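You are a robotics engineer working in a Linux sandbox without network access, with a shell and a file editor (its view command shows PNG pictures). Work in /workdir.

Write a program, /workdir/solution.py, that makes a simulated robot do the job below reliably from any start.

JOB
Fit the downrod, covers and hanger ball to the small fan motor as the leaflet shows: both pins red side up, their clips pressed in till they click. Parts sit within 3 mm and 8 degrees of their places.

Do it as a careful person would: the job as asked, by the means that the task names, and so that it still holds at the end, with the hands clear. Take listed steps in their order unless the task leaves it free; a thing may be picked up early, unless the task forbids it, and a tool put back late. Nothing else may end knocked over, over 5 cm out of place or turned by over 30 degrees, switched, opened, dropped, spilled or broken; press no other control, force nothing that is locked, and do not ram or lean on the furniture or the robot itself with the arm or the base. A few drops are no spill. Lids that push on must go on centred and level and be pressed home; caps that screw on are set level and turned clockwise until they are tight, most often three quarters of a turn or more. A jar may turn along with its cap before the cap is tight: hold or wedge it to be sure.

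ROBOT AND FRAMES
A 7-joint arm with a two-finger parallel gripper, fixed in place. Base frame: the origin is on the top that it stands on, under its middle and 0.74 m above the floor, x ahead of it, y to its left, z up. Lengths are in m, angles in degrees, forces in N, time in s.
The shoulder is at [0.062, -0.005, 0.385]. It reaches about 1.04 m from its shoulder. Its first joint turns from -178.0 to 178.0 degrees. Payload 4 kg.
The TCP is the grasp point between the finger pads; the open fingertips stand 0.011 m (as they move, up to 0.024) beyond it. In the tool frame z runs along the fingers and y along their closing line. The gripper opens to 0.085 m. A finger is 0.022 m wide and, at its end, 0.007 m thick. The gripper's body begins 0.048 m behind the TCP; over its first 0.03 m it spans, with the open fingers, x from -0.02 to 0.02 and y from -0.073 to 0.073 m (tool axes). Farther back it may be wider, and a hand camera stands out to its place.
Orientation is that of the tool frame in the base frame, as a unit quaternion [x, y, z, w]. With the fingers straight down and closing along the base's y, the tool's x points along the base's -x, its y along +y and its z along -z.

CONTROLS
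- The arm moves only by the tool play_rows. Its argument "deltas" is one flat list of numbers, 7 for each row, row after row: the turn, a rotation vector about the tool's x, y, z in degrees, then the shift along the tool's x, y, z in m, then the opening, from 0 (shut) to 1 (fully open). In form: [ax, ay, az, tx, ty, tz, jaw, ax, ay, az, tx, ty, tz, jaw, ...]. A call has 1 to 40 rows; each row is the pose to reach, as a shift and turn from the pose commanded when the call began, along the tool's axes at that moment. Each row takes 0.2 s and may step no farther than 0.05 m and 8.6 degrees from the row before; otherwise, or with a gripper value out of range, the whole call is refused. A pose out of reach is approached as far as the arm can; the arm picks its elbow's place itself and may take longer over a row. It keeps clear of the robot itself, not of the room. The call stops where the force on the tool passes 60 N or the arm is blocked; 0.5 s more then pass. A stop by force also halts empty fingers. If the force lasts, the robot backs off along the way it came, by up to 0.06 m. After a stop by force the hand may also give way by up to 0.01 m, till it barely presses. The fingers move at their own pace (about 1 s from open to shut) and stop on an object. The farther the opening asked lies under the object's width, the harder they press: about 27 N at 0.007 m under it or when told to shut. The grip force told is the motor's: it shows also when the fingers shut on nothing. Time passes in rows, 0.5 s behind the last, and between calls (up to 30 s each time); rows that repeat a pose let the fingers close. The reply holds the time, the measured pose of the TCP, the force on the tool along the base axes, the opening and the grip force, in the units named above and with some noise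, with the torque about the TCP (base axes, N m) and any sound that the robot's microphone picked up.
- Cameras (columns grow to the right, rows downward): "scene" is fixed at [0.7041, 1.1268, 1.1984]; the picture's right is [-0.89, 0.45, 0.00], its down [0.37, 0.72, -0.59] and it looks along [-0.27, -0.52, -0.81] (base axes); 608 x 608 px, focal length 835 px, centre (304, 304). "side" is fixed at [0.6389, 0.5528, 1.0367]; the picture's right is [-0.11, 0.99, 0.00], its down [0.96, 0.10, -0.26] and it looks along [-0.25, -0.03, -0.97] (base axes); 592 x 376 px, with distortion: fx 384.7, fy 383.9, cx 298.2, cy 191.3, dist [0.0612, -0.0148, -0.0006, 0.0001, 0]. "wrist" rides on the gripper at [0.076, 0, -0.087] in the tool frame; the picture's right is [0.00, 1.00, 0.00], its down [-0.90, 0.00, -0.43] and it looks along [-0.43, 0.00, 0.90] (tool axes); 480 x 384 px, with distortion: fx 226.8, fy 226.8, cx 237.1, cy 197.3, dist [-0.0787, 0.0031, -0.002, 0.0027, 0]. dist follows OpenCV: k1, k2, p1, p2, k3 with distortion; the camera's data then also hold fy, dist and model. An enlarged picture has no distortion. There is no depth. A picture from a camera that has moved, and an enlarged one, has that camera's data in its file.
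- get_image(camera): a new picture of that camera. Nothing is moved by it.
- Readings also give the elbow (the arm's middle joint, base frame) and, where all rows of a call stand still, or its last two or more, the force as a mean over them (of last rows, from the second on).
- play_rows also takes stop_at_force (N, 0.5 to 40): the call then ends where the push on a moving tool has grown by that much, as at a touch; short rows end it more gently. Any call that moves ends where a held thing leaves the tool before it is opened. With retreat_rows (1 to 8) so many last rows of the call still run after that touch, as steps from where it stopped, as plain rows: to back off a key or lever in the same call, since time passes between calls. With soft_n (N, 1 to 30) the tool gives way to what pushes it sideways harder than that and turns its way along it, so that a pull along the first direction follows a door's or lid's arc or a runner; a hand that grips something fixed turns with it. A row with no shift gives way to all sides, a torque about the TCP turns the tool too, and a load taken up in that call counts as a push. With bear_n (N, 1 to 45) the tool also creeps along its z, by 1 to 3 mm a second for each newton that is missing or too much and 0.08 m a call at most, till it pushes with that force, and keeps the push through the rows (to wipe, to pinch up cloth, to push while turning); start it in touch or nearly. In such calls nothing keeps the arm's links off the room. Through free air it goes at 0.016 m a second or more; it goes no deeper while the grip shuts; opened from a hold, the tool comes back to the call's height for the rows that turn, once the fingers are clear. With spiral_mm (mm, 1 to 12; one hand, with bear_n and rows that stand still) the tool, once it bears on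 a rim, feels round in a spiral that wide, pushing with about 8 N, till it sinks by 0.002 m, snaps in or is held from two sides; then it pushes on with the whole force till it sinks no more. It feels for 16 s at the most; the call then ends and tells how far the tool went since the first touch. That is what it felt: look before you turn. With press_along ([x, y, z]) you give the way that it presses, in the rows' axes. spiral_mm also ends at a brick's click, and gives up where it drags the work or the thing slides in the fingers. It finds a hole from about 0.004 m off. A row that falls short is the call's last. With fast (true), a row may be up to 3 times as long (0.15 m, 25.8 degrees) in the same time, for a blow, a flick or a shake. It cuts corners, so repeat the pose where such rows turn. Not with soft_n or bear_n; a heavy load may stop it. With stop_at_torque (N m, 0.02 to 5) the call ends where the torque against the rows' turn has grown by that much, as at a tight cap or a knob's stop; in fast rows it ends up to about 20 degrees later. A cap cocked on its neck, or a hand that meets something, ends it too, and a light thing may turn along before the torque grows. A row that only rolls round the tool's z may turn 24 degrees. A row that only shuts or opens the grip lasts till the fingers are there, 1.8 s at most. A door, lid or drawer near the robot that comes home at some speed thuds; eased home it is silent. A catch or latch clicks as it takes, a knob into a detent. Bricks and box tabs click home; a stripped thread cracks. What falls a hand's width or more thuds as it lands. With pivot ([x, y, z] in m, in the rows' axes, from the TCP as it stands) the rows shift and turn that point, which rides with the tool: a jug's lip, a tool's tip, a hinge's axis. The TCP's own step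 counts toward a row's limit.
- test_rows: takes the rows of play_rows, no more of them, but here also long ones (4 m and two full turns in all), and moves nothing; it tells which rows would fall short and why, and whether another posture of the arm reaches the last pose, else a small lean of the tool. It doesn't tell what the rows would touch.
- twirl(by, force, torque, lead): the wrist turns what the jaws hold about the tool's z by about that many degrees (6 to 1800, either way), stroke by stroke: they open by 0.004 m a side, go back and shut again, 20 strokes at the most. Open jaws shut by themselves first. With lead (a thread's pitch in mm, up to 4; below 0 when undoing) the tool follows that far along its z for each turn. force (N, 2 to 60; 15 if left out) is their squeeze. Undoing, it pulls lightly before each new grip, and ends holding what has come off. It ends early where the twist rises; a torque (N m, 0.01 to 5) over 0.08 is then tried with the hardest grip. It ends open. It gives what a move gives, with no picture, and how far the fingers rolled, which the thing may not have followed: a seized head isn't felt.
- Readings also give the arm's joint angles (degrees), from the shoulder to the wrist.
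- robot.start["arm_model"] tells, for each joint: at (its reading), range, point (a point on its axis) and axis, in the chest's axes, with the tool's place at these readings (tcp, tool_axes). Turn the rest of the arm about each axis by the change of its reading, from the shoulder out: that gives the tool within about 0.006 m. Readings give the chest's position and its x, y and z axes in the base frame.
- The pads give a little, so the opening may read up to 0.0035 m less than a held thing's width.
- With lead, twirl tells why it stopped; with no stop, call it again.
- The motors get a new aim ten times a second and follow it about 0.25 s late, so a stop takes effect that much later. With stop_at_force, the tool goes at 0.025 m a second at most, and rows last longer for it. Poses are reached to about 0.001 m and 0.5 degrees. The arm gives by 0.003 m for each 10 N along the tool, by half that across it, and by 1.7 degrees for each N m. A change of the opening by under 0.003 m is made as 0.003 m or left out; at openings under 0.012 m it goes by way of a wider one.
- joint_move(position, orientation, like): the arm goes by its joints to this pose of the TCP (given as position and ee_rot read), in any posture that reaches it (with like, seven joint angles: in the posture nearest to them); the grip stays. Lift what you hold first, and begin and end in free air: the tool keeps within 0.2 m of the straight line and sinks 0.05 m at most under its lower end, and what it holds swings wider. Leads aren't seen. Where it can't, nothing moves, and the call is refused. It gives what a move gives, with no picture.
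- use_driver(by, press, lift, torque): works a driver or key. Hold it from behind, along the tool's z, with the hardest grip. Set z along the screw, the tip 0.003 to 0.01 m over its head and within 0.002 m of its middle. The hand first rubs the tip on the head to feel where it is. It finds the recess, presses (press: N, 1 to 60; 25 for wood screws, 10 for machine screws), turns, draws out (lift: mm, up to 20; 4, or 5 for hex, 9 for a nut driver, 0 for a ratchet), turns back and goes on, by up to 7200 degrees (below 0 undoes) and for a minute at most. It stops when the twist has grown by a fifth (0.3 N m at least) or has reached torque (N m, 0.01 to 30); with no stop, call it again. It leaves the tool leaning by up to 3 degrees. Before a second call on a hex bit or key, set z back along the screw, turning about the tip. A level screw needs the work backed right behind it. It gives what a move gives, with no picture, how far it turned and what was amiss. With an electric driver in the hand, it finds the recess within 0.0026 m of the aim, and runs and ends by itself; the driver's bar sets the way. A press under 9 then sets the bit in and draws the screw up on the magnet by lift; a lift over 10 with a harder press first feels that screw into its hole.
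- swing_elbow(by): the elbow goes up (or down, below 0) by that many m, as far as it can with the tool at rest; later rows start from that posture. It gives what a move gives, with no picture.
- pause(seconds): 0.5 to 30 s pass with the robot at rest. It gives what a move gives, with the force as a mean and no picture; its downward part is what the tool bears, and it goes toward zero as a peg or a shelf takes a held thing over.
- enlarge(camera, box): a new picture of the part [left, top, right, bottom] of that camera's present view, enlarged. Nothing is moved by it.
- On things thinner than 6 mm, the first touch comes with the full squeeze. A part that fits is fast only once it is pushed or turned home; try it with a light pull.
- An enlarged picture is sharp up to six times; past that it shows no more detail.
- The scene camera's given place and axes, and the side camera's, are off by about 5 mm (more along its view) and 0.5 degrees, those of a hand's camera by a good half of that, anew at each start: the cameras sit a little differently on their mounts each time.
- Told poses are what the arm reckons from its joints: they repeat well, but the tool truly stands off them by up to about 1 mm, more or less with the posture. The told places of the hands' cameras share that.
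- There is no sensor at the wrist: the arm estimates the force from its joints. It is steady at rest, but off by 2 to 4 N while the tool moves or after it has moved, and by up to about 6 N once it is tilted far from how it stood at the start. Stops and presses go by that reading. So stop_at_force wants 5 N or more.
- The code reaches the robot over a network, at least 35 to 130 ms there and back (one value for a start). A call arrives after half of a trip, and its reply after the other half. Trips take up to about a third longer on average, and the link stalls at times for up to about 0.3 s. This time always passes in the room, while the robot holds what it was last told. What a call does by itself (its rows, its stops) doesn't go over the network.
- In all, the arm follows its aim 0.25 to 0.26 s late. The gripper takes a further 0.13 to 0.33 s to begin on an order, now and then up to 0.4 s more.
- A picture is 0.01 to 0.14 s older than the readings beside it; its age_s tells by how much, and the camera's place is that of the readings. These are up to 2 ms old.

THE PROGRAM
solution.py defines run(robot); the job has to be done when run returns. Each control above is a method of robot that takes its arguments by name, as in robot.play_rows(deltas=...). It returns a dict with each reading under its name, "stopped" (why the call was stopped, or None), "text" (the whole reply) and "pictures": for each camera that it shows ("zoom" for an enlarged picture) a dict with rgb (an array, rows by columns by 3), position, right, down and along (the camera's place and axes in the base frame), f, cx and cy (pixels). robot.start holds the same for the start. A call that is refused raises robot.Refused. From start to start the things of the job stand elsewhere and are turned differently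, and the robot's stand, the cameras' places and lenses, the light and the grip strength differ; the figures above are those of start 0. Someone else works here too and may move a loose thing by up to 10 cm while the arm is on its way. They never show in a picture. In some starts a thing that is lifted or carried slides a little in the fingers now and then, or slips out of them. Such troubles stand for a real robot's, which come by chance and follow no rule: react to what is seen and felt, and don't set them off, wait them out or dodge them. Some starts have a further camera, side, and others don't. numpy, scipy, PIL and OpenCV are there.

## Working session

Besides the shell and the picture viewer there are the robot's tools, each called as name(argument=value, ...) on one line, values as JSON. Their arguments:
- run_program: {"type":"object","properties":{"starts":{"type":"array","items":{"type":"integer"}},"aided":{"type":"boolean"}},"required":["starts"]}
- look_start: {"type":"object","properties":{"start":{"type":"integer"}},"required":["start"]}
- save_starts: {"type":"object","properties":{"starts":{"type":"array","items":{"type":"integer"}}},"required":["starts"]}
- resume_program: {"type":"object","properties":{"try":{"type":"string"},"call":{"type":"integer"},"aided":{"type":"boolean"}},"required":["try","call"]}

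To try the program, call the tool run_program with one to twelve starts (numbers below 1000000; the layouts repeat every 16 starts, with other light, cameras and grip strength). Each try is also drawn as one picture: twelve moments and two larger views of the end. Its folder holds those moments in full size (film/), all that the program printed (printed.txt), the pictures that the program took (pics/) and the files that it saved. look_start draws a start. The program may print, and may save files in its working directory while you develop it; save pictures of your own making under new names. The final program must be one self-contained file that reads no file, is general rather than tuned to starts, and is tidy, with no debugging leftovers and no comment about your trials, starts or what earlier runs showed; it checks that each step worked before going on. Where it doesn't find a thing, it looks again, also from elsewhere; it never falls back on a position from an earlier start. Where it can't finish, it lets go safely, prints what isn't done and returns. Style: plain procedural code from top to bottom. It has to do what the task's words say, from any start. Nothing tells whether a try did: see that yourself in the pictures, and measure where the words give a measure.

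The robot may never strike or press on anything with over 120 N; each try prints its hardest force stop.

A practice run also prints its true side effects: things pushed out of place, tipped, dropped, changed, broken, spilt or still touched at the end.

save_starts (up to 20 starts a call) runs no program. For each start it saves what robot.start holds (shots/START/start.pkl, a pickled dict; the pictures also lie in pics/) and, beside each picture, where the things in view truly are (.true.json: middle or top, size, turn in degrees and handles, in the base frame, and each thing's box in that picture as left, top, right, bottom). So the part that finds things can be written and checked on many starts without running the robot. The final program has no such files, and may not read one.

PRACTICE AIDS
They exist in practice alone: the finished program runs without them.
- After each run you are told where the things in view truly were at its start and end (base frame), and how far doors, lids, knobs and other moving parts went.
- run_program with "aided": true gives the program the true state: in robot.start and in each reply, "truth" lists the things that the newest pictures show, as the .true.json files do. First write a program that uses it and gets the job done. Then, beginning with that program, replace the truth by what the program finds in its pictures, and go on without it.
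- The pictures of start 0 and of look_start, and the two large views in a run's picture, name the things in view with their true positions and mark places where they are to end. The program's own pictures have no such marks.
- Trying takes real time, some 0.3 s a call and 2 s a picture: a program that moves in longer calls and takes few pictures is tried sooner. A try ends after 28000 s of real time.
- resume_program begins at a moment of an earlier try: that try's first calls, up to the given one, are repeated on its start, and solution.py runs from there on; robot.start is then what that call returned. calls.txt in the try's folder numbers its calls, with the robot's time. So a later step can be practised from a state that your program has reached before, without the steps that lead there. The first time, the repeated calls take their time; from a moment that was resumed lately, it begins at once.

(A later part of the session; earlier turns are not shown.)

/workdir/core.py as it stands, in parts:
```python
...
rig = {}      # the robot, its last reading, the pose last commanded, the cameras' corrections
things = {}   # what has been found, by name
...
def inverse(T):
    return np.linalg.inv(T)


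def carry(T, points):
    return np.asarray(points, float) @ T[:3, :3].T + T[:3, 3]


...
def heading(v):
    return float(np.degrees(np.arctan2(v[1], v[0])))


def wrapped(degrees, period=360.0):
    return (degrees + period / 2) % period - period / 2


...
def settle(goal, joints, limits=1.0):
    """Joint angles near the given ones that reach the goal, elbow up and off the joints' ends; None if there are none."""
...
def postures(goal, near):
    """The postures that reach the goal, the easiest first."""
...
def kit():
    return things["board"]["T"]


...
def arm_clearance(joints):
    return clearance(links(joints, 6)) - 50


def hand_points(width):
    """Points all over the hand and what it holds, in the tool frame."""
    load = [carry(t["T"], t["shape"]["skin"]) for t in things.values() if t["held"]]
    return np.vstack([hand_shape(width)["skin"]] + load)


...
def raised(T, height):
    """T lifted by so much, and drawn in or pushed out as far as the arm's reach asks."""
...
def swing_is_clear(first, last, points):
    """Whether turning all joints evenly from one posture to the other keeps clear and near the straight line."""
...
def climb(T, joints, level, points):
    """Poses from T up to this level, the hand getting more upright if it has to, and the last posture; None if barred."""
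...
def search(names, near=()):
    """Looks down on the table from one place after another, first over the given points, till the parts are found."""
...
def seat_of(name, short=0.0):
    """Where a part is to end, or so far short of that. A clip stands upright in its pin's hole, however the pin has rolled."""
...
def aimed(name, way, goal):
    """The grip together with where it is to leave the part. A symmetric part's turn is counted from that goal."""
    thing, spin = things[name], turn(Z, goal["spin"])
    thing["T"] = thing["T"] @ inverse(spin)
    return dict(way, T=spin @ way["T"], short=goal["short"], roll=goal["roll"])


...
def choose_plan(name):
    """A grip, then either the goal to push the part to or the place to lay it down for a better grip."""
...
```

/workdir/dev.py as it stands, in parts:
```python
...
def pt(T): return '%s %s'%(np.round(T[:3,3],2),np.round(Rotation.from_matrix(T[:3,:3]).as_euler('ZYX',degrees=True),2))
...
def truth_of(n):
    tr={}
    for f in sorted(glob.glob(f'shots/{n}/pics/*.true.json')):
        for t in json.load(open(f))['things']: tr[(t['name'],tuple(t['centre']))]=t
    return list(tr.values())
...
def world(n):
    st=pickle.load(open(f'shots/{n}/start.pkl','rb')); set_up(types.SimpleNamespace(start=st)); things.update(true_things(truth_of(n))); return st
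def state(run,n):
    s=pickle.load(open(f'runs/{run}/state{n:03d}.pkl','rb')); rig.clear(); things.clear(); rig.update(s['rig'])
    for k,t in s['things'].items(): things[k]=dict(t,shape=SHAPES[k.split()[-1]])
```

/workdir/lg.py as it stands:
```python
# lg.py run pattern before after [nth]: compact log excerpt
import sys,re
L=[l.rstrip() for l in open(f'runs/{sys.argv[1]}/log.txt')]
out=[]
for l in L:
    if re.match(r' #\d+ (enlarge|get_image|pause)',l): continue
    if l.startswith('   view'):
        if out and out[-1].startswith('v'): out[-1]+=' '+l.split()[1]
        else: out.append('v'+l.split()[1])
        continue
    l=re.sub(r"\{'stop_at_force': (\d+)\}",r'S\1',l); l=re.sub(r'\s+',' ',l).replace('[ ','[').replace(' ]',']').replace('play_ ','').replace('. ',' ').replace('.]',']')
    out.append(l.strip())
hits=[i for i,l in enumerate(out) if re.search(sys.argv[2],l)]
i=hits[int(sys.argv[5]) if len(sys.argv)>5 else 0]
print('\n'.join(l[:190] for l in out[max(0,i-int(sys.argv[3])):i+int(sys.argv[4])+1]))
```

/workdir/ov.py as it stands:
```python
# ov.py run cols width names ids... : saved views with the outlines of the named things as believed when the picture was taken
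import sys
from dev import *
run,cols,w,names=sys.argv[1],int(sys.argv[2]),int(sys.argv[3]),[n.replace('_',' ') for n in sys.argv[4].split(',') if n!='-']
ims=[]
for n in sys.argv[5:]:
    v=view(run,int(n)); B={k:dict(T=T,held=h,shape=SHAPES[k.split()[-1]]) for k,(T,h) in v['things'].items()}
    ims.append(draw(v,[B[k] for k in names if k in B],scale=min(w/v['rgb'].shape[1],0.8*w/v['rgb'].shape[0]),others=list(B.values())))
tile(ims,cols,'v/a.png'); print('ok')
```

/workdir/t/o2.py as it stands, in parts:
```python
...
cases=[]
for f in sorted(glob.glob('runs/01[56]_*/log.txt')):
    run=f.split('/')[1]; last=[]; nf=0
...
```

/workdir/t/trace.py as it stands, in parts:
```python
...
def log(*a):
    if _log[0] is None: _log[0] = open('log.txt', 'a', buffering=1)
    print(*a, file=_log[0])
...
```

```bash
cd /workdir && grep -E "TROUBLE|SLID\? .* True" runs/01[4-7]_start*/log.txt | sed 's/runs\///; s/\/log.txt//' | awk '{$1=$1};1' | sort | uniq -c | cut -c1-130; grep -c "thud" runs/01[4-7]_start*/log.txt | grep -v ":0"
```

```text
      2 014_start11:TROUBLE the fingers did not close on the canopy
      1 014_start4:TROUBLE the cover is not seen in the fingers
      1 014_start4:TROUBLE the cover slipped out of the fingers
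      5 014_start9:TROUBLE not found: upper pin
      2 014_start9:TROUBLE the arm found no clear way
      1 014_start9:TROUBLE the lower clip could not be fitted
      1 014_start9:TROUBLE the upper pin slipped out of the fingers
      7 015_start101:TROUBLE the fingers did not close on the lower pin
      1 015_start101:TROUBLE the lower pin could not be fitted
      1 015_start101:TROUBLE the lower pin slipped out of the fingers
      1 015_start102:TROUBLE there is no way to take the lower clip
      1 015_start103:TROUBLE the canopy does not slide home
      2 015_start103:TROUBLE the lower pin slipped out of the fingers
      1 015_start103:TROUBLE the rod does not slide home
      1 015_start103:TROUBLE there is no way to take the upper pin
      1 015_start104:TROUBLE the fingers did not close on the lower pin
      1 015_start104:TROUBLE there is no way to take the lower clip
      1 015_start106:TROUBLE the lower clip did not click
      1 015_start106:TROUBLE there is no way to take the lower clip
      1 015_start108:TROUBLE not found: ball
      1 015_start109:TROUBLE there is no way to take the lower clip
      1 015_start111:TROUBLE there is no way to take the lower pin
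      1 015_start96:TROUBLE there is no way to take the lower clip
      1 015_start97:TROUBLE there is no way to take the lower clip
      1 015_start98:TROUBLE there is no way to take the lower clip
      8 015_start99:TROUBLE the arm found no clear way
      1 015_start99:TROUBLE the canopy could not be fitted
      8 016_start112:TROUBLE the arm found no clear way
      1 016_start112:TROUBLE the cover could not be fitted
      1 016_start113:TROUBLE the lower clip did not click
      1 016_start113:TROUBLE there is no way to take the lower clip
      1 016_start114:TROUBLE not found: upper pin
      1 016_start114:TROUBLE the upper pin is not seen where it was
      1 016_start114:TROUBLE the upper pin slipped out of the fingers
      1 016_start115:TROUBLE the rod could not be fitted
      8 016_start115:TROUBLE the rod is not seen in the fingers
      1 016_start117:TROUBLE there is no way to take the lower pin
      1 016_start120:TROUBLE the fingers did not close on the lower pin
      1 016_start120:TROUBLE there is no way to take the lower pin
      1 016_start122:TROUBLE the canopy is not seen where it was
      1 016_start124:TROUBLE the cover is not seen in the fingers
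      1 016_start124:TROUBLE the upper clip slipped out of the fingers
      1 016_start125:TROUBLE the cover is not seen where it was
      1 016_start126:TROUBLE the lower clip did not click
      1 016_start126:TROUBLE there is no way to take the lower clip
      1 016_start127:TROUBLE not found: upper pin
      1 017_start128:TROUBLE the arm found no clear way
      1 017_start128:TROUBLE there is no way to take the ring
      1 017_start130:TROUBLE the upper clip slipped out of the fingers
      1 017_start131:SLID? lower pin True
      1 017_start131:TROUBLE the canopy is not seen where it was
      1 017_start132:SLID? lower clip True
      1 017_start132:TROUBLE the upper pin slipped out of the fingers
      1 017_start132:TROUBLE there is no way to take the upper pin
      1 017_start133:TROUBLE the upper pin is not seen where it was
      1 017_start133:TROUBLE there is no way to take the upper pin
      2 017_start136:SLID? cover True
      1 017_start137:TROUBLE the arm found no clear way
      2 017_start137:TROUBLE the lower pin slipped out of the fingers
      1 017_start137:TROUBLE there is no way to take the upper pin
runs/014_start9/log.txt:2
runs/015_start101/log.txt:1
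runs/016_start114/log.txt:1
runs/017_start132/log.txt:1
```

```bash
cd /workdir && python3 - <<'E'
import re,glob
for f in sorted(glob.glob('runs/017_start*/log.txt')):
    L=open(f).read().split('\n'); out=[]
    for i,l in enumerate(L):
        if l.startswith('PLAN') and not l.endswith('None'): out.append(l.split(' cpu')[0][5:]+('*' if 'place' in l else ''))
    print(f[9:17], ', '.join(out))
E
python3 lg.py 017_start137 "lift cover" 0 22; python3 lg.py 017_start132 "lift ball" 0 130 | grep -v -E "^(v[0-9]|rod change)" | cut -c1-150 | head -110
```

```text
start128 rod, lower pin, lower pin, lower clip, cover, cover
start129 rod, lower pin*, lower pin, lower pin, lower clip, cover, ring, canopy, ball, upper pin, upper pin*, upper pin, upper clip
start130 rod, lower pin*, lower pin*, lower pin, lower clip, cover, cover, ring, canopy, ball, upper pin, upper clip, upper clip
start131 rod, lower pin*, lower pin, lower clip, cover, ring, canopy, canopy, ball, upper pin*, upper pin, upper clip
start132 rod, lower pin, lower clip, lower pin, cover, ring, canopy, ball, ball, upper pin*
start133 rod, lower pin*, lower pin, lower clip, cover, ring, canopy, ball, upper pin
start134 rod, rod, lower pin*, lower pin, lower clip, cover, ring, ring, canopy, ball, upper pin*, upper pin, upper clip
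start135 rod, lower pin*, lower pin, lower clip, cover, ring, canopy, ball, upper pin, upper pin, upper clip
start136 rod, lower pin*, lower pin*, lower pin, lower clip, cover, cover, cover, ring, canopy, canopy, ball, upper pin*, upper pin, upper pin, upper clip, upper clip*, upper clip, upper clip
start137 rod, lower pin, lower pin, lower pin*, lower pin*, lower pin*, lower pin, lower pin, lower clip, cover, cover, ring, canopy, ball, ball, upper pin*
start140 rod, lower pin*, lower pin, lower clip, cover, ring, canopy, ball, upper pin*, upper pin, upper pin, upper clip
start143 rod, lower pin*, lower pin*, lower pin, lower clip, cover, ring, canopy, ball, upper pin*, upper pin, upper clip
>> lift cover
#411 t 694.4 [332.8 -103.2 146.2] [-15.1 -42.5 -179.8] F [2.5 0.9 -2.3] w 35.5
v171 172
OBSERVE ok ['cover'] [] 0.91 [[0.91, 0.56], [0.9, 1.0]] drift [-0.8 -0.1 2.2] [0 -0.1 0]
cover change [-1.6 0.6 -3.4] [-0 0.4 -0] now [340.7 -104.7 52] [15 -0.1 -0.2]
PLAN cover cpu 4 ('[-5.9 3.3 91.6] [-30.2 -42.3 -179.7]', 'cost 0', 'direct short 0 roll 0')
>> bring_in cover
#415 t 701.4 [332.3 -102.8 219] [-15.1 -42.4 -179.9] F [2.4 0.1 -2.5] w 35.5
#416 joint t 706.3 [-5.5 2.6 358.4] [-29.4 -42.1 -179.8] F [2.8 0.6 -3.1] w 35.5 [30 6 4 127 50 9 -58]
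v173 174
OBSERVE ok ['cover', 'rod'] ['motor'] 0.93 [[0.95, 0.56], [0.92, 1.0]] drift [-0 0 0.4] [-0 0 0]
cover change [0.1 0.1 -0.3] [-0 -0 0] now [1.6 -0.2 266.5] [0.7 0.2 0.1] misfit [184.4 0.5 0.2]
rod change [-0.1 0.1 0] [0.3 0.3 0.1] now [0.2 -0.4 91.1] [0.9 0.4 0.1] misfit [0.1 0.2 0.7]
#420 S8 t 710.5 [-4.9 2.4 342.4] [-29.4 -42 -179.8] F [1.8 -0.5 -1.8] w 35.5
v175 176
OBSERVE ok ['cover', 'rod'] ['motor'] 0.94 [[0.94, 0.56], [0.94, 1.0]] drift [-0.6 0 0.3] [0 0 0]
cover change [0 -0.1 0.1] [-0 0 -0] now [1.4 -0.2 250.3] [0.7 0.2 0.1] misfit [168.1 1.3 0.3]
rod change [-0 0 0.1] [-0.2 -0.4 -0.2] now [0.2 -0.3 91.2] [0.7 -0 -0.1] misfit [0.2 0.2 0.4]
#424 S8 t 713.4 [-7.1 2.6 337.4] [-29.3 -42.2 -179.8] F [3 0.6 -1.4] w 35.5
v177 178
OBSERVE ok ['cover', 'rod'] ['motor'] 0.93 [[0.94, 0.56], [0.94, 1.0]] drift [-0.5 0.1 0.6] [0 0.1 0.1]
cover change [-0.1 -0 -0] [0 0 0] now [-0.5 -0.5 244.9] [0.8 0 -0.1] misfit [162.7 0.7 0.1]
rod change [-0.1 0.1 0] [-0.4 0.1 0.1] now [0.1 -0.3 91.2] [0.3 0 0] misfit [0.2 0.3 0]
>> lift ball
#506 t 742.9 [273 56.3 108.3] [-45.1 -11.9 179.9] F [0.4 0.4 -0.1] w 32.0
OBSERVE ok ['ball'] [] 0.90 [[0.86, 1.0], [0.93, 1.0]] drift [-0.6 -0.8 0.5] [0 -0.1 -0]
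ball change [0.5 0 -0.6] [0.3 -0 0.2] now [274.3 55 54.3] [-29.9 0.1 0.1]
>> bring_in ball
#510 t 746.3 [273.1 56.2 158.7] [-45.1 -11.9 179.8] F [-1.8 0.6 0] w 32.0
#511 joint t 749.7 [-5.2 1.3 320.2] [-15 -12.2 179.6] F [-1.4 0.3 1.1] w 32.0 [20 20 -2 100 -1 48 10]
OBSERVE ok ['ball', 'rod'] [] 0.88 [[0.89, 1.0], [0.87, 1.0]] drift [-0 -0.5 0.6] [0 -0 0.1]
ball change [-0.1 0 -0.1] [-0.1 -0 0] now [-2.6 0.4 266.6] [0 -0.1 -0.1] misfit [71.8 0.2 0.5]
#515 S8 t 753.0 [-5.2 1.7 307.6] [-14.5 -12.8 179.2] F [-0.6 0.6 2] w 32.0
OBSERVE ok ['ball', 'rod'] [] 0.89 [[0.9, 1.0], [0.88, 1.0]] drift [-1.4 -0.9 1.5] [0 -0.1 0.1]
ball change [-0 -0.1 -0.3] [0 -0.1 -0.1] now [-3.6 0.7 252.9] [0.5 -0.6 -0.7] misfit [57.9 3 0.9]
#519 S8 t 755.9 [-1.4 0.8 305.2] [-14.7 -11.9 179.6] F [1.6 1.1 0.8] w 32.0
OBSERVE ok ['ball', 'rod'] [] 0.90 [[0.9, 1.0], [0.89, 1.0]] drift [-2.1 -0.4 1.6] [0 -0.1 0.1]
ball change [0 0.1 0.3] [0 0.1 0.1] now [-1.5 0.4 250.5] [0.6 0.2 -0.1] misfit [55.4 0.6 0.8]
#523 S8 t 758.9 [-1.3 0.3 300.3] [-15.4 -12.1 179] F [-0.1 0.9 0.5] w 32.0
>> slide_home ball
#524 {'stop_at_force': 7.0} t 761.0 [-1 -0.2 296.9] [-15.4 -12 179.1] F [0.1 -0.4 0.2] w 32.0 STOP row 8: the force on the tool changed by
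OBSERVE ok ['ball', 'rod'] [] 0.91 [[0.89, 0.97], [0.92, 1.0]] drift [-2.7 -0.5 1.8] [0 -0.2 0.1]
ball change [-0.1 0 0] [-0 0.2 0] now [-2.5 -0.9 241.7] [-0.4 0.5 -0.5] misfit [46.7 0.4 0.9]
#528 S15 t 764.2 [-2.1 -0 299.7] [-15.4 -12.1 179] F [-0.8 -1.5 0.5] w 32.0
OBSERVE ok ['ball', 'rod'] [] 0.92 [[0.92, 0.97], [0.92, 1.0]] drift [-2.5 -0.7 1.3] [0 -0.1 0.1]
ball change [-0 -0 0.1] [0 0.1 -0] now [-2.6 -0.8 244.7] [-0.4 0.6 -0.5] misfit [49.7 0.7 1]
#532 S12 t 766.9 [-2.6 -0.2 300.2] [-15.2 -12.9 179.9] F [-1.4 0.6 0.2] w 32.0
#533 t 767.8 [-1.2 0.6 300.3] [-15 -13 179.7] F [-0.6 1.1 0.4] w 32.0
#534 {'stop_at_force': 7.5} t 769.7 [-0.7 0.1 296.9] [-15 -12.9 179.7] F [-0.7 0.7 1.5] w 32.0 STOP row 6: the force on the tool changed by
OBSERVE ok ['ball', 'rod'] [] 0.90 [[0.9, 0.97], [0.9, 1.0]] drift [-2.5 -0.6 1.4] [0 -0.1 0.1]
ball change [-0.2 0.1 -0] [-0.1 0.3 0.1] now [-0.4 -0.2 242.4] [0 -0.1 -0.1] misfit [47.4 1.9 0.3]
#538 S15 t 772.8 [-1.6 0.2 300] [-15 -13 179.7] F [-1.6 1.6 0.4] w 32.0
#539 t 773.9 [-2.4 0.1 299.9] [-15 -13 179.7] F [-1.1 1.2 0.8] w 32.0
#540 {'stop_at_force': 8.0} t 775.9 [-1.7 -0.4 297] [-15 -12.9 179.7] F [-0.6 0.6 1.9] w 32.0 STOP row 7: the force on the tool changed by
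OBSERVE ok ['ball', 'rod'] [] 0.90 [[0.91, 0.97], [0.9, 1.0]] drift [-2.5 -0.5 1.2] [0 -0.1 0.1]
ball change [-0.1 0 0.1] [0 0.2 0] now [-1.4 -0.4 242.4] [0 0 -0] misfit [47.4 0.8 0.4]
#544 S15 t 779.0 [-2.1 0.1 300] [-15 -12.9 179.7] F [0.2 0.8 1.1] w 32.0
#545 t 780.1 [-1.8 1 299.8] [-15 -13 179.7] F [-0.2 0.8 1.8] w 32.0
#546 {'stop_at_force': 8.5} t 782.0 [-0.8 0.7 296.7] [-15 -12.9 179.7] F [-0.1 -1.3 2.6] w 32.0 STOP row 7: the force on the tool changed by
OBSERVE ok ['ball', 'rod'] [] 0.89 [[0.89, 0.97], [0.88, 1.0]] drift [-2.4 -0.5 1.1] [0 -0.1 0.1]
ball change [-0.2 0.1 0] [-0 0.3 0.1] now [-0.5 0.3 242.3] [-0 0.4 0.1] misfit [47.3 1.9 0.7]
#550 S15 t 785.1 [-0.9 0.5 300] [-15 -13 179.7] F [0.4 -0 1.5] w 32.0
#551 t 786.1 [-1.4 -1.7 299.8] [-15 -13 179.7] F [-0.8 0.9 0.4] w 32.0
#552 {'stop_at_force': 9.0} t 788.1 [-0.9 -1.7 297] [-15 -12.9 179.7] F [-0.3 1.5 1.9] w 32.0 STOP row 7: the force on the tool changed by
OBSERVE ok ['ball', 'rod'] [] 0.91 [[0.9, 0.97], [0.93, 1.0]] drift [-2.2 -0.5 1.1] [0 -0.1 0.2]
ball change [-0.1 -0 -0] [-0 0.1 -0] now [-0.9 -1.9 242.4] [-0 0.5 0.1] misfit [47.4 1.7 0.8]
#556 S15 t 791.4 [-1.4 -1.9 299.9] [-15 -13 179.7] F [-0.1 1.1 1.8] w 32.0
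#557 t 792.6 [-0 0.5 299.6] [-15 -12.9 179.7] F [-1.2 0.8 1.3] w 32.0
#558 {'stop_at_force': 9.5} t 794.7 [1.2 -0.3 296.9] [-15 -13 179.7] F [-1.5 1.2 1.3] w 32.0 STOP row 7: the force on the tool changed by
OBSERVE ok ['ball', 'rod'] [] 0.89 [[0.9, 0.97], [0.89, 1.0]] drift [-2.4 -0.4 1.2] [0 -0.1 0.1]
ball change [-0.2 0.2 0.1] [-0 0.4 0.2] now [1 -0.6 242.4] [-0.1 0.8 0.2] misfit [47.4 3.5 1.3]
#562 S15 t 797.8 [0.8 -0 299.9] [-15 -13 179.7] F [-0.6 1.7 -0.5] w 32.0
#563 t 799.5 [-3 0.2 299.4] [-15 -13 179.7] F [1.4 1.6 0.5] w 32.0
#564 {'stop_at_force': 10.0} t 804.2 [-2.4 -0.5 276.9] [-15 -13 179.7] F [-2.3 0.7 0.9] w 32.0 STOP row 20: the force on the tool changed b
OBSERVE ok ['ball', 'rod'] [] 0.91 [[0.9, 0.97], [0.93, 1.0]] drift [-2.4 -0.5 1.2] [0 -0.1 0.1]
ball change [-0.1 0 0] [-0.1 0.2 0] now [-3 -0.6 222.3] [-0.1 1.1 0.3] misfit [27.4 0.7 1.5]
#568 S15 t 807.4 [-3.2 -0.3 280.2] [-15 -13 179.7] F [-2.8 0.6 -0.4] w 32.0
OBSERVE ok ['ball', 'rod'] [] 0.90 [[0.91, 0.97], [0.9, 1.0]] drift [-2.3 -0.5 1.1] [0 -0.1 0.1]
ball change [-0 -0 -0.1] [-0 -0 -0] now [-3.3 -0.3 225.5] [-0.2 1 0.2] misfit [30.5 0.6 1.7]
#572 S12 t 810.3 [-3.4 0.2 279.9] [-15 -14.5 179.9] F [-1.7 -0.8 -0.2] w 32.0
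#573 t 811.2 [-3.5 0.1 279.4] [-15 -14.2 179.8] F [-1.6 -0.7 -0.5] w 32.0
#574 {'stop_at_force': 7.5} t 816.0 [-3 0.2 249.4] [-15 -14.2 179.8] F [0.1 -0.1 2.4] w 32.0
OBSERVE ok ['ball', 'rod'] [] 0.91 [[0.87, 0.97], [0.94, 1.0]] drift [-2.7 -0.2 1] [0.1 -0.1 0.1]
ball change [-0 0.1 0.2] [-0 0.1 0.2] now [-2.6 -0.1 195.3] [-0.1 -0.2 0.2] misfit [0.3 1.6 0.6]
>> let_go ball
#578 t 819.3 [-3 0.2 249.4] [-15 -14.2 179.8] F [0.6 -0.2 2.4] w 50.0
#579 t 821.7 [-2.4 0.2 299.9] [-15 -14.4 179.9] F [-2.2 0.5 0.9] w 50.0
OBSERVE ok ['ball', 'rod'] [] 0.92 [[0.9, 1.0], [0.94, 1.0]] drift [-2.4 -0.2 1.1] [0.1 -0.1 0.1]
ball change [-2.3 -0.1 -1.3] [0.1 0.4 0.1] now [-4.9 -0.2 194] [-0 0.2 0.3] misfit [-1 3.4 0.4]
PLAN ball cpu 3 ('[0 0 53.8] [-30 0 180]', 'cost 0', 'direct short 0 roll 0')
>> pick ball
#583 joint t 829.1 [-3.8 -0.1 292.7] [-29.9 0.3 -180] F [-1.3 0.5 0.6] w 50.0 [22 29 0 89 0 62 -6]
OBSERVE ok ['ball', 'rod'] [] 0.95 [[0.94, 1.0], [0.95, 1.0]] drift [-0.5 -0 0.3] [0 -0 -0]
ball change [1.4 -0.7 0.9] [0.1 0.1 -0] now [-3.5 -0.9 194.8] [0.1 0.2 0.2] misfit [-0.1 1.9 0.4]
#587 S8 t 833.8 [-3.2 -1.6 263.1] [-29.9 0.3 -179.8] F [0.4 0.8 1.2] w 50.0
OBSERVE ok ['ball', 'rod'] [] 0.94 [[0.93, 1.0], [0.95, 1.0]] drift [-0.1 -0.4 0.1] [0 -0 0.1]
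ball change [0.4 0.3 0.1] [-0 -0.1 -0] now [-3.1 -0.6 194.9] [0.1 0.2 0.2] misfit [-0 1.7 0.3]
#591 S8 t 838.6 [-1.9 -0.7 247.9] [-29.9 0.3 -179.8] F [0.2 0.8 0.7] w 50.0
#592 t 840.5 [-1.8 -0.6 248.1] [-29.9 0.3 -179.8] F [0 0.7 0.4] w 30.9
OBSERVE ok ['ball', 'rod'] [] 0.93 [[0.91, 1.0], [0.94, 1.0]] drift [0.3 -0.5 -0.2] [0 -0 0.2]
ball change [-0 -0.2 -0.9] [0.1 0.2 -0.1] now [-2.7 -0.2 195] [0.2 0.3 0.2] misfit [0.2 1.6 0.4]
#596 S8 t 843.3 [-1 -0.7 248.4] [-30.3 0.2 -180] F [0.4 1.3 0.5] w 30.9
>> slide_home ball
#597 {'stop_at_force': 7.0} t 844.1 [-1 -0.7 248.4] [-30.3 0.3 -179.8] F [0.2 1.3 0.1] w 30.9
OBSERVE ok ['ball', 'rod'] [] 0.91 [[0.88, 1.0], [0.93, 1.0]] drift [0.5 -0.4 -0.1] [0 -0 0.2]
ball change [0 -0 -0.1] [-0 -0.1 -0.1] now [-1.8 -0.5 195.2] [-0.3 0.2 0.2] misfit [0.4 1.1 0.1]
>> let_go ball
#601 t 847.3 [-1 -0.7 248.4] [-30.3 0.3 -179.8] F [0.6 1.1 -0.1] w 50.3
#602 t 849.7 [-1.1 -1.3 298.3] [-30.3 0.2 -179.9] F [-1.4 1.6 1] w 50.3
OBSERVE ok ['ball', 'rod'] [] 0.94 [[0.93, 1.0], [0.95, 1.0]] drift [0.4 -0.3 0.2] [0 -0 0.2]
ball change [-0.5 0 -0.1] [-1.4 -0 0.1] now [-2.3 -0.5 195.1] [-1.6 0.2 0.3] misfit [0.3 1.3 1.5]
DONE ball [0.3 1.3 1.5] [-2.3 -0.5 195.1] [-1.6 0.2 0.3]
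==== checkpoint ball call 605
PLAN upper pin cpu 3 None
PLAN upper pin cpu 7 ('[5.5 -19.8 21.2] [90 -45 180]', 'cost 24', 'place [81.3 -155.8 16.5] [-85.1 -6.6 -0]')
```

```bash
cd /workdir && python3 - <<'E'
from dev import *
for n in range(16):
    st=world(n); tr=truth_of(n)
    o=[]
    for t in tr:
        if not any(k in t['name'] for k in ('downrod','pin','cover','ring','canopy','ball','clip','motor','board')) or 'leaflet' in t['name']:
            o.append((t['name'], carry(inverse(kit()),np.array(t['centre'])*1000).round(0).tolist(), (np.array(t['size'])*1000).round(0).tolist(), round(wrapped(t['yaw']-heading(kit()[:3,0]))), t.get('tilt')))
    print(n,o, 'base', carry(inverse(kit()),[0,0,0]).round(0)[:2])
E
rm -f v/a.png; python3 ov.py 017_start132 2 760 "upper pin" 276 277 278 1
```

```text
0 [] base [-490.  282.]
1 [('downrod leaflet', [14.0, 278.0, 133.0], [420.0, 193.0, 265.0], 5, 0)] base [-440.  232.]
2 [('downrod leaflet', [-30.0, 273.0, 133.0], [420.0, 193.0, 265.0], -2, 0)] base [ 560. -118.]
3 [] base [-440.  232.]
4 [('downrod leaflet', [-5.0, 285.0, 133.0], [420.0, 193.0, 265.0], 4, 0)] base [-490.  232.]
5 [('downrod leaflet', [25.0, 276.0, 133.0], [420.0, 193.0, 265.0], 4, 0)] base [-440.  281.]
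6 [('downrod leaflet', [20.0, 285.0, 133.0], [420.0, 193.0, 265.0], 8, 0)] base [-439.  282.]
7 [] base [-440.  282.]
8 [] base [-490.  232.]
9 [('downrod leaflet', [13.0, 282.0, 133.0], [420.0, 193.0, 265.0], -11, 0)] base [-490.  232.]
10 [] base [-541.  232.]
11 [('downrod leaflet', [24.0, 284.0, 133.0], [420.0, 193.0, 265.0], -7, 0)] base [-440.  282.]
12 [('downrod leaflet', [24.0, 269.0, 133.0], [420.0, 193.0, 265.0], 5, 0)] base [ 560. -118.]
13 [] base [-490.  232.]
14 [('downrod leaflet', [29.0, 271.0, 133.0], [420.0, 193.0, 265.0], -3, 0)] base [-440.  282.]
15 [('downrod leaflet', [35.0, 262.0, 133.0], [420.0, 193.0, 265.0], 3, 0)] base [-440.  282.]
ok
```

View /workdir/v/a.png

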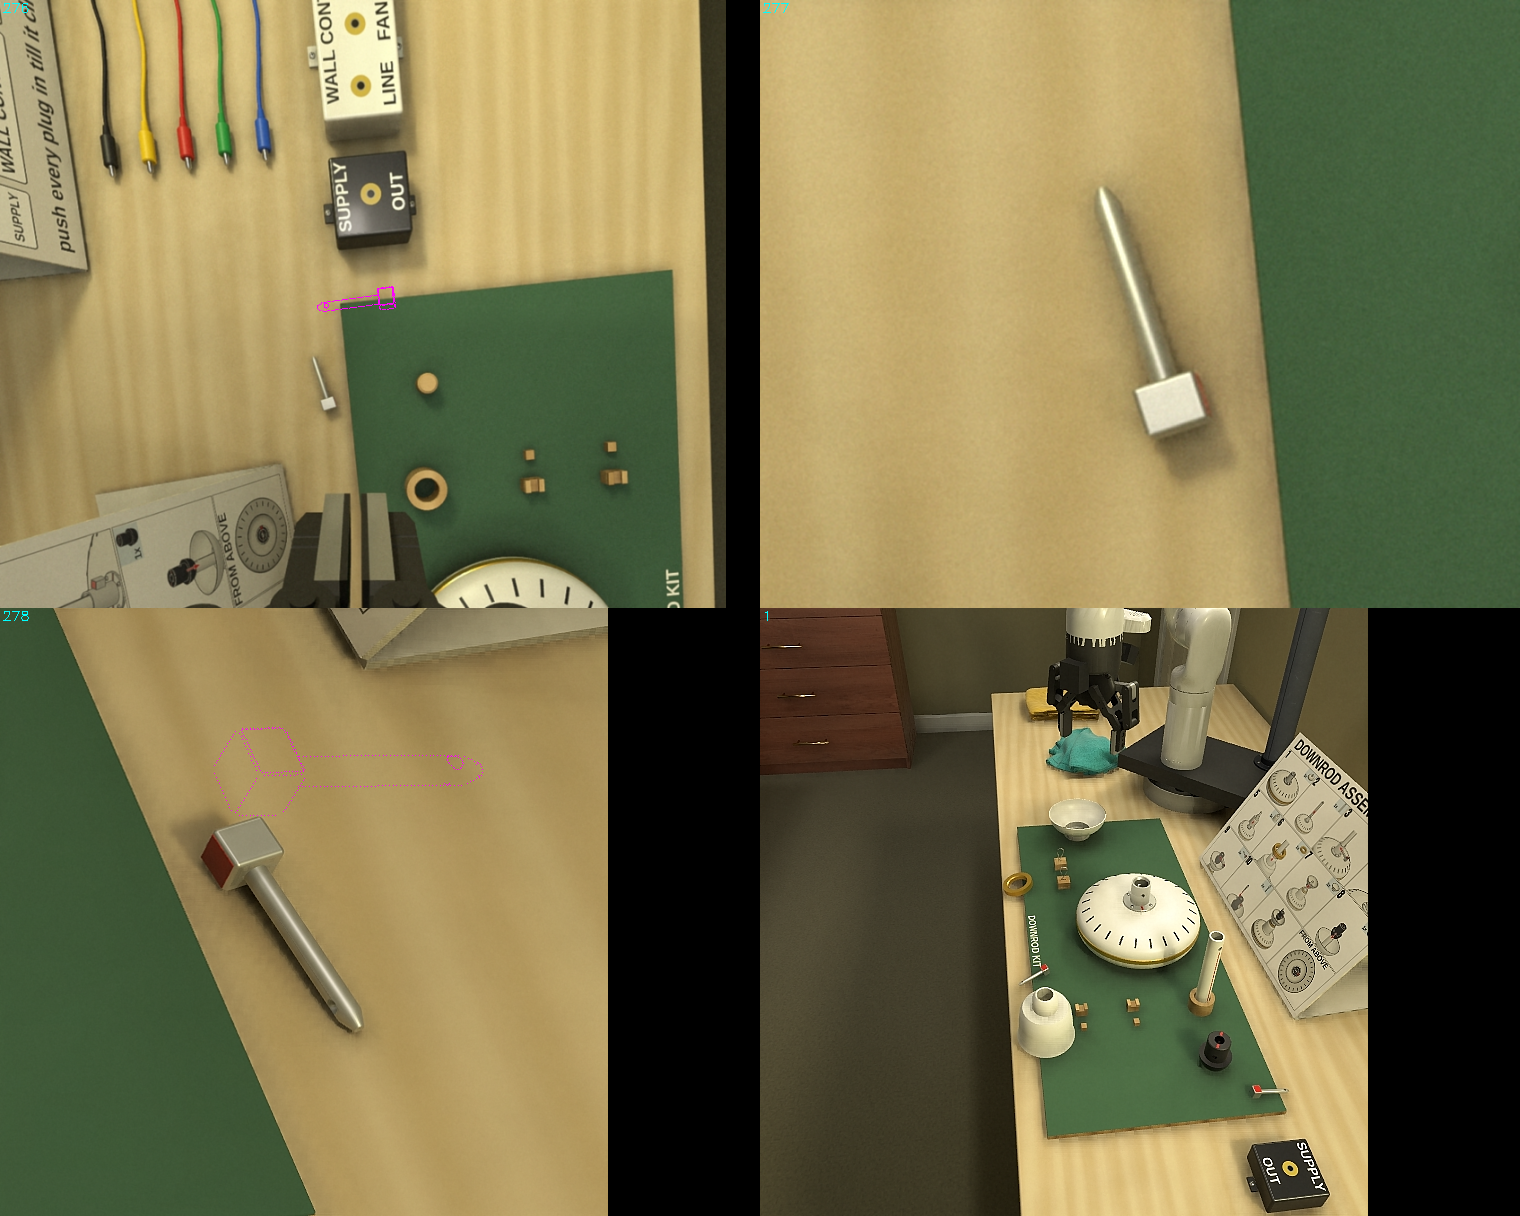

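```bash
cd /workdir && for s in 130 133 134 136 137; do echo "== $s"; grep -n -B3 -A2 REFUSED runs/017_start$s/log.txt | grep -E "joint|REFUSED|test_rows|play_" | cut -c1-230 | awk '!s[substr($0,index($0,"[")),40]++' | head -9; done; grep -h "PLAN .* pin" runs/017_start*/log.txt | grep -v None | sed 's/.*(//; s/, .place.*/ place/; s/, .direct.*/ direct/' | sort | uniq -c | sort -rn
```

```text
== 130
609- #290 play_  t 437.1 [ 195.4 -117.1  310.5] [-104.9  -41.8 -180. ] F [ 0.9 -0.1 -3.3] w 36.0   
610:  REFUSED joint_move it found no way there; nothing moved [ -17.   10.   -5.  124. -150.   -5.  148.]
611- #291 test_rows every row is in reach
612- #292 play_  t 443.1 [  8.4  -1.5 355.5] [ 164.   -42.3 -179.3] F [ 3.5  0.6 -1.5] w 36.0   
== 133
662- #315 play_  t 464.2 [-395.5   -7.   309.9] [ 179.8  -44.  -179.6] F [-0.6  2.  -0.7] w 57.8   
663- #316 joint  t 467.8 [-204.1 -179.5  268.2] [ -92.4  -33.7 -179. ] F [-2.  -0.7 -0.1] w 57.8   [ 10  19  21 127  60  15 -95]
664:  REFUSED joint_move it found no way there; nothing moved [-10.  16.  -1. 129.  97. -35. -54.]
665- #317 test_rows every row is in reach
666- #318 play_  t 471.5 [ -7.8   0.2 309.5] [  -0.2  -45.  -179.8] F [-0.9 -3.9 -2.8] w 57.8   
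== 134
699- #335 play_  t 480.9 [-211.6 -174.6  310.4] [-104.6  -43.3  179.5] F [-0.   2.7 -0.6] w 56.8   
700:  REFUSED joint_move it found no way there; nothing moved [ -9.  16.  -1. 128. -81.  34. 123.]
701- #336 test_rows every row is in reach
702- #337 play_  t 485.0 [ -5.7  -1.1 310.6] [  0.5 -43.6 179.7] F [-1.5  3.3 -1.9] w 56.4   
992- #465 play_  t 705.8 [ -18.3 -147.6  429.4] [-119.2   21.5  175.9] F [ 0.1  0.1 -1.6] w 10.8   
993:  REFUSED joint_move it found no way there; nothing moved [ 24.  53.   1.  28.  35. 105.  72.]
994- #466 test_rows every row is in reach
995- #467 play_  t 712.2 [ 104.8 -140.9  430.4] [ 40.4  34.1 171.5] F [-0.8  1.3 -0.4] w 10.8   
== 136
264- #138 play_  t 221.0 [ 333.4 -136.8  159.6] [-32.4 -34.9 167.7] F [-0.4  1.2 -1.8] w 10.9   
265:  REFUSED joint_move it found no way there; nothing moved [ -4.  50.   3.  92. 118. -40. -53.]
266- #139 test_rows every row is in reach
267- #140 play_  t 226.9 [  53.5 -163.9  159.8] [ 29.8 -35.  171.6] F [-0.4 -1.1 -2. ] w 10.9   
== 137
1114- #538 play_  t 949.7 [271.8  57.  159.9] [ -45.1  -11.6 -180. ] F [ 3.3  0.5 -1.1] w 32.0   
1115:  REFUSED joint_move it found no way there; nothing moved [  53.   25.   46.  100.  153.  -53. -147.]
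1116- #539 test_rows would fall short: row 16, 17, 18, 19, 20, 21, 22, 23, 24, 25, 26, 27, 28 (row 16: joint 5, 7 at its end (1 is at the shoulder); short by 0.006 m and 150.0 degrees; another posture of the arm reaches t
1118- #540 test_rows would fall short: row 16, 17, 18, 19, 20, 21, 22, 23, 24, 25, 26, 27, 28 (row 16: joint 5, 7 at its end (1 is at the shoulder); short by 0.006 m and 150.0 degrees; another posture of the arm reaches t
1120- #541 test_rows would fall short: row 16, 17, 18, 19, 20, 21, 22, 23, 24, 25, 26, 27, 28 (row 16: joint 5, 7 at its end (1 is at the shoulder); short by 0.006 m and 150.0 degrees; another posture of the arm reaches t
1122- #542 test_rows would fall short: row 16, 17, 18, 19, 20, 21, 22, 23, 24, 25, 26, 27, 28 (row 16: joint 5, 7 at its end (1 is at the shoulder); short by 0.006 m and 150.0 degrees; another posture of the arm reaches t
1123- #543 play_  t 954.9 [271.3  57.4 189.4] [ -45.1  -11.6 -180. ] F [ 2.9 -0.5 -1.6] w 32.0   
1125- #544 test_rows would fall short: row 15, 16, 17, 18, 19, 20, 21, 22, 23, 24, 25, 26, 27 (row 15: joint 5, 7 at its end (1 is at the shoulder); short by 0.006 m and 156.0 degrees; another posture of the arm reaches t
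1127- #545 test_rows would fall short: row 15, 16, 17, 18, 19, 20, 21, 22, 23, 24, 25, 26, 27 (row 15: joint 5, 7 at its end (1 is at the shoulder); short by 0.006 m and 156.0 degrees; another posture of the arm reaches t
     10 '[20.9  0.  20.1] [  0.  25. 180.]', 'cost 6' direct
      4 '[20.9  0.  18.5] [  0.  25. 180.]', 'cost 0' direct
      4 '[11.5 -0.  21.7] [180.   0. 180.]', 'cost -12' direct
      3 '[20.9  0.  16.8] [  0.  25. 180.]', 'cost -6' direct
      3 '[11.5  0.  21.7] [  0.   0. 180.]', 'cost -12' place
      3 '[11.5  0.  21.7] [  0.   0. 180.]', 'cost -12' direct
      2 '[-34.9   0.   20.7] [  0. -55. 180.]', 'cost 58' place
      2 '[ 1.  -0.  21.3] [180.  12. 180.]', 'cost -9' place
      1 '[18.8  0.1 22.7] [  0.3   8.9 179.7]', 'cost -10' direct
      1 '[18.6  0.  18.6] [  0.  18. 180.]', 'cost -8' direct
      1 '[15.6  0.  20.3] [  0.  10. 180.]', 'cost -10' direct
      1 '[13.9  0.4 20.8] [ 179.8   -6.1 -179. ]', 'cost -12' direct
      1 '[11.5 21.7 -0. ] [ 0.  0. 90.]', 'cost -12' place
      1 '[11.5 -0.  24.7] [180.   0. 180.]', 'cost 0' place
      1 '[11.5  0.  26.2] [  0.   0. 180.]', 'cost 6' direct
      1 '[11.5  0.  24.7] [  0.   0. 180.]', 'cost 0' place
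      1 '[11.5  0.  24.7] [  0.   0. 180.]', 'cost 0' direct
      1 '[11.5  0.  23.2] [  0.   0. 180.]', 'cost -6' direct
      1 '[-5.   0.  22.4] [  0. -25. 180.]', 'cost 6' place
      1 '[-26.1  -0.  -24. ] [180. -35.   0.]', 'cost 58' place
      1 '[ 5.5 17.1 22.7] [ 90.  35. 180.]', 'cost 24' place
      1 '[ 5.5 12.9 25.4] [ 90.  25. 180.]', 'cost 28' place
      1 '[ 5.5 11.1 26.2] [-90. -25. 180.]', 'cost 28' place
      1 '[ 5.5  6.6 28.3] [ 90.  25. 180.]', 'cost 34' place
      1 '[ 11.5   0.  -26.2] [-180.    0.    0.]', 'cost 6' place
      1 '[ 0.7  0.  22.7] [  0. -12. 180.]', 'cost -3' place
      1 '[  5.5 -19.8  21.2] [ 90. -45. 180.]', 'cost 24' place
      1 '[  5.5 -17.1  22.7] [-90.  35. 180.]', 'cost 24' place
      1 '[  5.5 -15.5  23.9] [ 90. -35. 180.]', 'cost 24' place
      1 '[  5.5 -12.9  25.4] [-90.  25. 180.]', 'cost 28' place
      1 '[  5.5 -11.4  26.7] [ 90. -35. 180.]', 'cost 28' place
```

```bash
cd /workdir && cat t/p7.py; cat t/mock.py; cat edit.py; cat t/resume.py
```

```text
# planner on fallen parts at random places
import sys,core,time,warnings
from dev import *
warnings.simplefilter('ignore')
rng=np.random.default_rng(int(sys.argv[1]))
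for name,ri in (('rod',1),('ball',1),('ball',2),('cover',1),('canopy',1),('upper pin',1),('upper pin',0),('lower clip',1),('ring',0)):
  for rep in range(2):
    n=int(rng.integers(16)); world(n); K=kit()
    for a,b in (('pin 1','lower pin'),('pin 2','upper pin'),('clip 1','lower clip'),('clip 2','upper clip')): things[b]=things.pop(a)
    for m in SEATS:
        if m==name: break
        things[m]['T']=seat_of(m)
    part=kind(name); base=carry(inverse(K),things[name]['T'][:3,3])
    for _ in range(200):
        xy=np.clip(base[:2]+rng.normal(0,50,2),[-330,-170],[330,100])
        T=K@shift(*xy,9)@turn(Z,rng.uniform(0,360))@rests(part)[ri]@(turn(Z,rng.uniform(0,360)) if part in('rod','ball') else turn(X,90*rng.integers(4)) if part=='pin' else np.eye(4))
        if clearance(carry(T,SHAPES[part]['skin']),[name,'board','table'])>3: break
    things[name]['T']=T; out=[]; t=time.process_time()
    for k in range(5):
        r=choose_plan(name)
        out.append('NONE' if r is None else 'w%.0f%s'%(r[0]['width'],' done' if r[2] is None else ' tilt %.0f'%angle_between(r[2][:3,2],Z)))
        if r is None or r[2] is None: break
        things[name]['T']=r[2]
    print(name,ri,'layout',n,pt(inverse(K)@T),out,'cpu %.0f'%(time.process_time()-t),flush=True)
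# kinematic dry run of the whole job on true layouts: perfect vision, joint_move always follows `like`
import sys,time,core
from dev import *
class Mock:
    class Refused(Exception): pass
    def reply(s,T,q,w=None):
        s.T,s.q=T,q
        return {'position':T[:3,3]/1000,'ee_rot':Rotation.from_matrix(T[:3,:3]).as_quat(),'width':s.w/1000,'joint angles':q,'force':[0,0,0],'stopped':None,'heard':'snap'}
    def joint_move(s,position,like,orientation):
        T=shift(np.array(position)*1000); T[:3,:3]=Rotation.from_quat(orientation).as_matrix(); q=np.array(like)
        P=[chain(x)[0] for x in np.linspace(s.q,q,12)]
        s.notes.append((max(p[2,3] for p in P),max(p[2,2] for p in P),np.abs(q-s.q).max(),held(),np.round(q).astype(int)))
        return s.reply(T,q)
    def play_rows(s,deltas,**k):
        T0,q=s.T,s.q
        for r in np.reshape(deltas,(-1,7)):
            T=T0@shift(r[3:6]*1000)@turn(r[:3]); q2=settle_near(T,q)
            if q2 is None or beyond_range(q2,-0.5).any(): s.bad.append((s.step,None if q2 is None else np.round(q2).astype(int)))
            q=q if q2 is None else q2
        s.w=max(r[6]*85,s.hold)
        return s.reply(T,q)
    def pause(s,seconds): return s.reply(s.T,s.q)
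core.observe=lambda *a,**k: 0.9
core.both_cameras=lambda *a: [None,None]
core.recognise=lambda *a,**k: True
_share=core.share_in_sight
core.share_in_sight=lambda v,n: 1.0 if v is None else _share(v,n)
_st=core.stations_of
def st(name):
    r=_st(name)
    if 'clip' in name and r[0][2]!=44: print('   ',name,'station',r[0],core.shows_clip(name,[s for s in r if s[0]<0]),'cam',np.round(carry(inverse(kit()),camera_pose(rig['cameras']['scene'])[:3,3])))
    return r
core.stations_of=st
_pt=core.plan_taking
def pt_(name,goals,relay=True):
    r=_pt(name,goals,relay)
    if r and (r[2] is not None or r[1]['short']): print('   ',name,'relay' if r[2] is not None else 'short',pt(inverse(kit())@r[2]) if r[2] is not None else '',('makeshift' if r[0]['makeshift'] else ''),'w %.0f'%r[0]['width'],pt(r[0]['T']))
    return r
core.plan_taking=pt_
_pick=core.pick
def pick(name,way):
    m=rig['robot']; m.hold=way['width']; return _pick(name,way)
core.pick=pick
def click_home(name): push(name,0,5); things[name]['clicked']=True
core.click_home=click_home
for n in map(int,sys.argv[1:]):
    world(n); m=Mock(); m.T,m.q,m.w,m.hold,m.notes,m.bad=rig['tool'],rig['joints'],85,0,[],[]; rig['robot']=m
    for a,b in (('pin 1','lower pin'),('pin 2','upper pin'),('clip 1','lower clip'),('clip 2','upper clip')): things[b]=things.pop(a)
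    t=time.process_time(); print("layout",n,flush=True)
    try:
        m.step='over'; over(-230,-50)
        for name in SEATS:
            m.step=name; m.notes=[]; fit_part(name)
            for z,up,dq,h,q in m.notes:
                if up>-0.2 or dq>250 or (h and z>450): print('   ',name,'held' if h else 'free','z %.0f up %.2f dq %.0f'%(z,up,dq),q)
    except Trouble as e: print('   FAILED',name,e)
    seen=set(); print('   bad',[b for b in m.bad if not (b[0] in seen or seen.add(b[0]))],'cpu %.0f'%(time.process_time()-t),flush=True)
def sub(path, a, b, n=1):
    path='/workdir/src/'+path if '/' not in path else path
    s=open(path).read(); assert s.count(a)==1 or (n==0 and s.count(a)), (path,s.count(a),a); open(path,'w').write(s.replace(a,b))
def redef(path, name, text):
    """replace a top-level function"""
    import re
    path='/workdir/src/'+path; s=open(path).read()
    m=re.search(r'^def %s\(.*?(?=^\S|\Z)'%name, s, re.S|re.M); 
    a=s.index('def %s('%name); m=re.compile(r'\n(?=\S)').search(s,a+4); b=m.end() if m else len(s)
    open(path,'w').write(s[:a]+(text.strip('\n')+('\n\n\n' if m else '\n') if text else '')+s[b:])
def run(robot):
    restore(robot, *open('/workdir/resume.txt').read().split()[:1], int(open('/workdir/resume.txt').read().split()[1]))
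    try:
        for name in SEATS:
            if name not in rig.get('done', []): fit_part(name)
    except Exception:
        log(traceback.format_exc()); print(traceback.format_exc()[-400:])
```

```bash
cd /workdir && ls runs/017_start137/state*; python3 lg.py 017_start137 "lift ball" 8 8 | cut -c1-200; cat > t/q2.py <<'E'
from dev import *
import glob,core
run='017_start137'
st=sorted(glob.glob(f'runs/{run}/state*'))
L=open(f'runs/{run}/log.txt').read()
import re
n=int(re.search(r'checkpoint canopy call (\d+)',L).group(1)); state(run,n)
way,goal,place=choose_plan('ball'); way=aimed('ball',way,goal)
T=things['ball']['T']@way['T']; T=raised(T,45)
q=postures(T,rig['joints'])[0]; print(q)
rig.update(aim=T,tool=T,joints=q,width=32); things['ball'].update(T=inverse(way['T']),held=True,way=way)
G=seat_of('ball',72)@way['T']; print(pt(inverse(kit())@G))
P=postures(G,q); print(P)
pts=hand_points(32)
for lv in (0,130,160,190,220,280,340,400):
    up,down=climb(T,q,lv,pts),climb(G,P[0],lv,pts)
    print(lv,up is not None,down is not None, up and down and swing_is_clear(up[1],down[1],pts))
print(settle(G,np.array([20,20,-2,100,-1,48,10.])), arm_clearance(settle(G,np.array([20,20,-2,100,-1,48,10.]))))
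E
python3 -m t.q2
```

```text
runs/017_start137/state060.pkl
runs/017_start137/state108.pkl
runs/017_start137/state333.pkl
runs/017_start137/state397.pkl
runs/017_start137/state438.pkl
runs/017_start137/state478.pkl
runs/017_start137/state521.pkl
runs/017_start137/state628.pkl
OBSERVE ok ['ball'] [] 0.89 [[0.88, 1.0], [0.91, 1.0]] drift [0.2 -0.3 0.3] [0 -0 0]
ball change [-1.1 -0.5 0.2] [0 0.1 -0.1] now [275.4 55.3 10.1] [-29.9 0.1 0.1]
#528 S8 t 935.7 [272 56.5 78.4] [-45.1 -11.6 -179.9] F [3.2 1.6 -0.4] w 50.0
v219 220
OBSERVE ok ['ball'] [] 0.93 [[0.94, 1.0], [0.92, 1.0]] drift [0.3 -0.5 0.6] [0 -0 0]
ball change [-0.3 0.3 -0] [0 0.1 0.1] now [275.3 55.7 10.1] [-29.9 0.2 0.2]
#532 S8 t 939.8 [271.8 57.4 63.4] [-45.1 -11.7 -179.9] F [1.8 0.2 -0.3] w 50.0
#533 t 941.7 [271.7 57.4 63.4] [-45.1 -11.7 -179.9] F [1.9 0.2 -0.2] w 32.0
>> lift ball
#534 t 944.6 [272 57.4 109.1] [-45.1 -11.7 -179.9] F [2.3 0.4 -0.6] w 32.0
v221 222
OBSERVE ok ['ball'] [] 0.92 [[0.93, 1.0], [0.92, 1.0]] drift [0.4 -0.7 0.7] [0 -0 0.1]
ball change [-0.4 0 -0.2] [0.2 -0.1 -0.2] now [275.4 55.5 55.1] [-29.9 0.2 0]
>> bring_in ball
#538 t 949.7 [271.8 57 159.9] [-45.1 -11.6 -180] F [3.3 0.5 -1.1] w 32.0
REFUSED joint_move it found no way there; nothing moved [53 25 46 100 153 -53 -147]
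#539 test_rows would fall short: row 16, 17, 18, 19, 20, 21, 22, 23, 24, 25, 26, 27, 28 (row 16: joint 5, 7 at its end (1 is at the shoulder); short by 0.006 m and 150.0 degrees; another pos
[ 37.85  69.47   1.18  43.16   7.11  57.97 -40.74]
[ -2.73   0.59 320.52] [-14.68 -12.05 180.  ]
[array([19.86, 20.67, -1.01, 98.97, -2.17, 48.49, 10.8 ]), array([  53.05,   24.65,   45.81,  100.15,  153.14,  -53.18, -146.8 ])]
0 True True False
130 True True False
160 True True True
190 True True True
220 True True True
280 True True True
340 True True True
400 True True True
[19.67 20.68 -1.28 98.96 -2.03 48.49 10.68] 105.10975513596165
```

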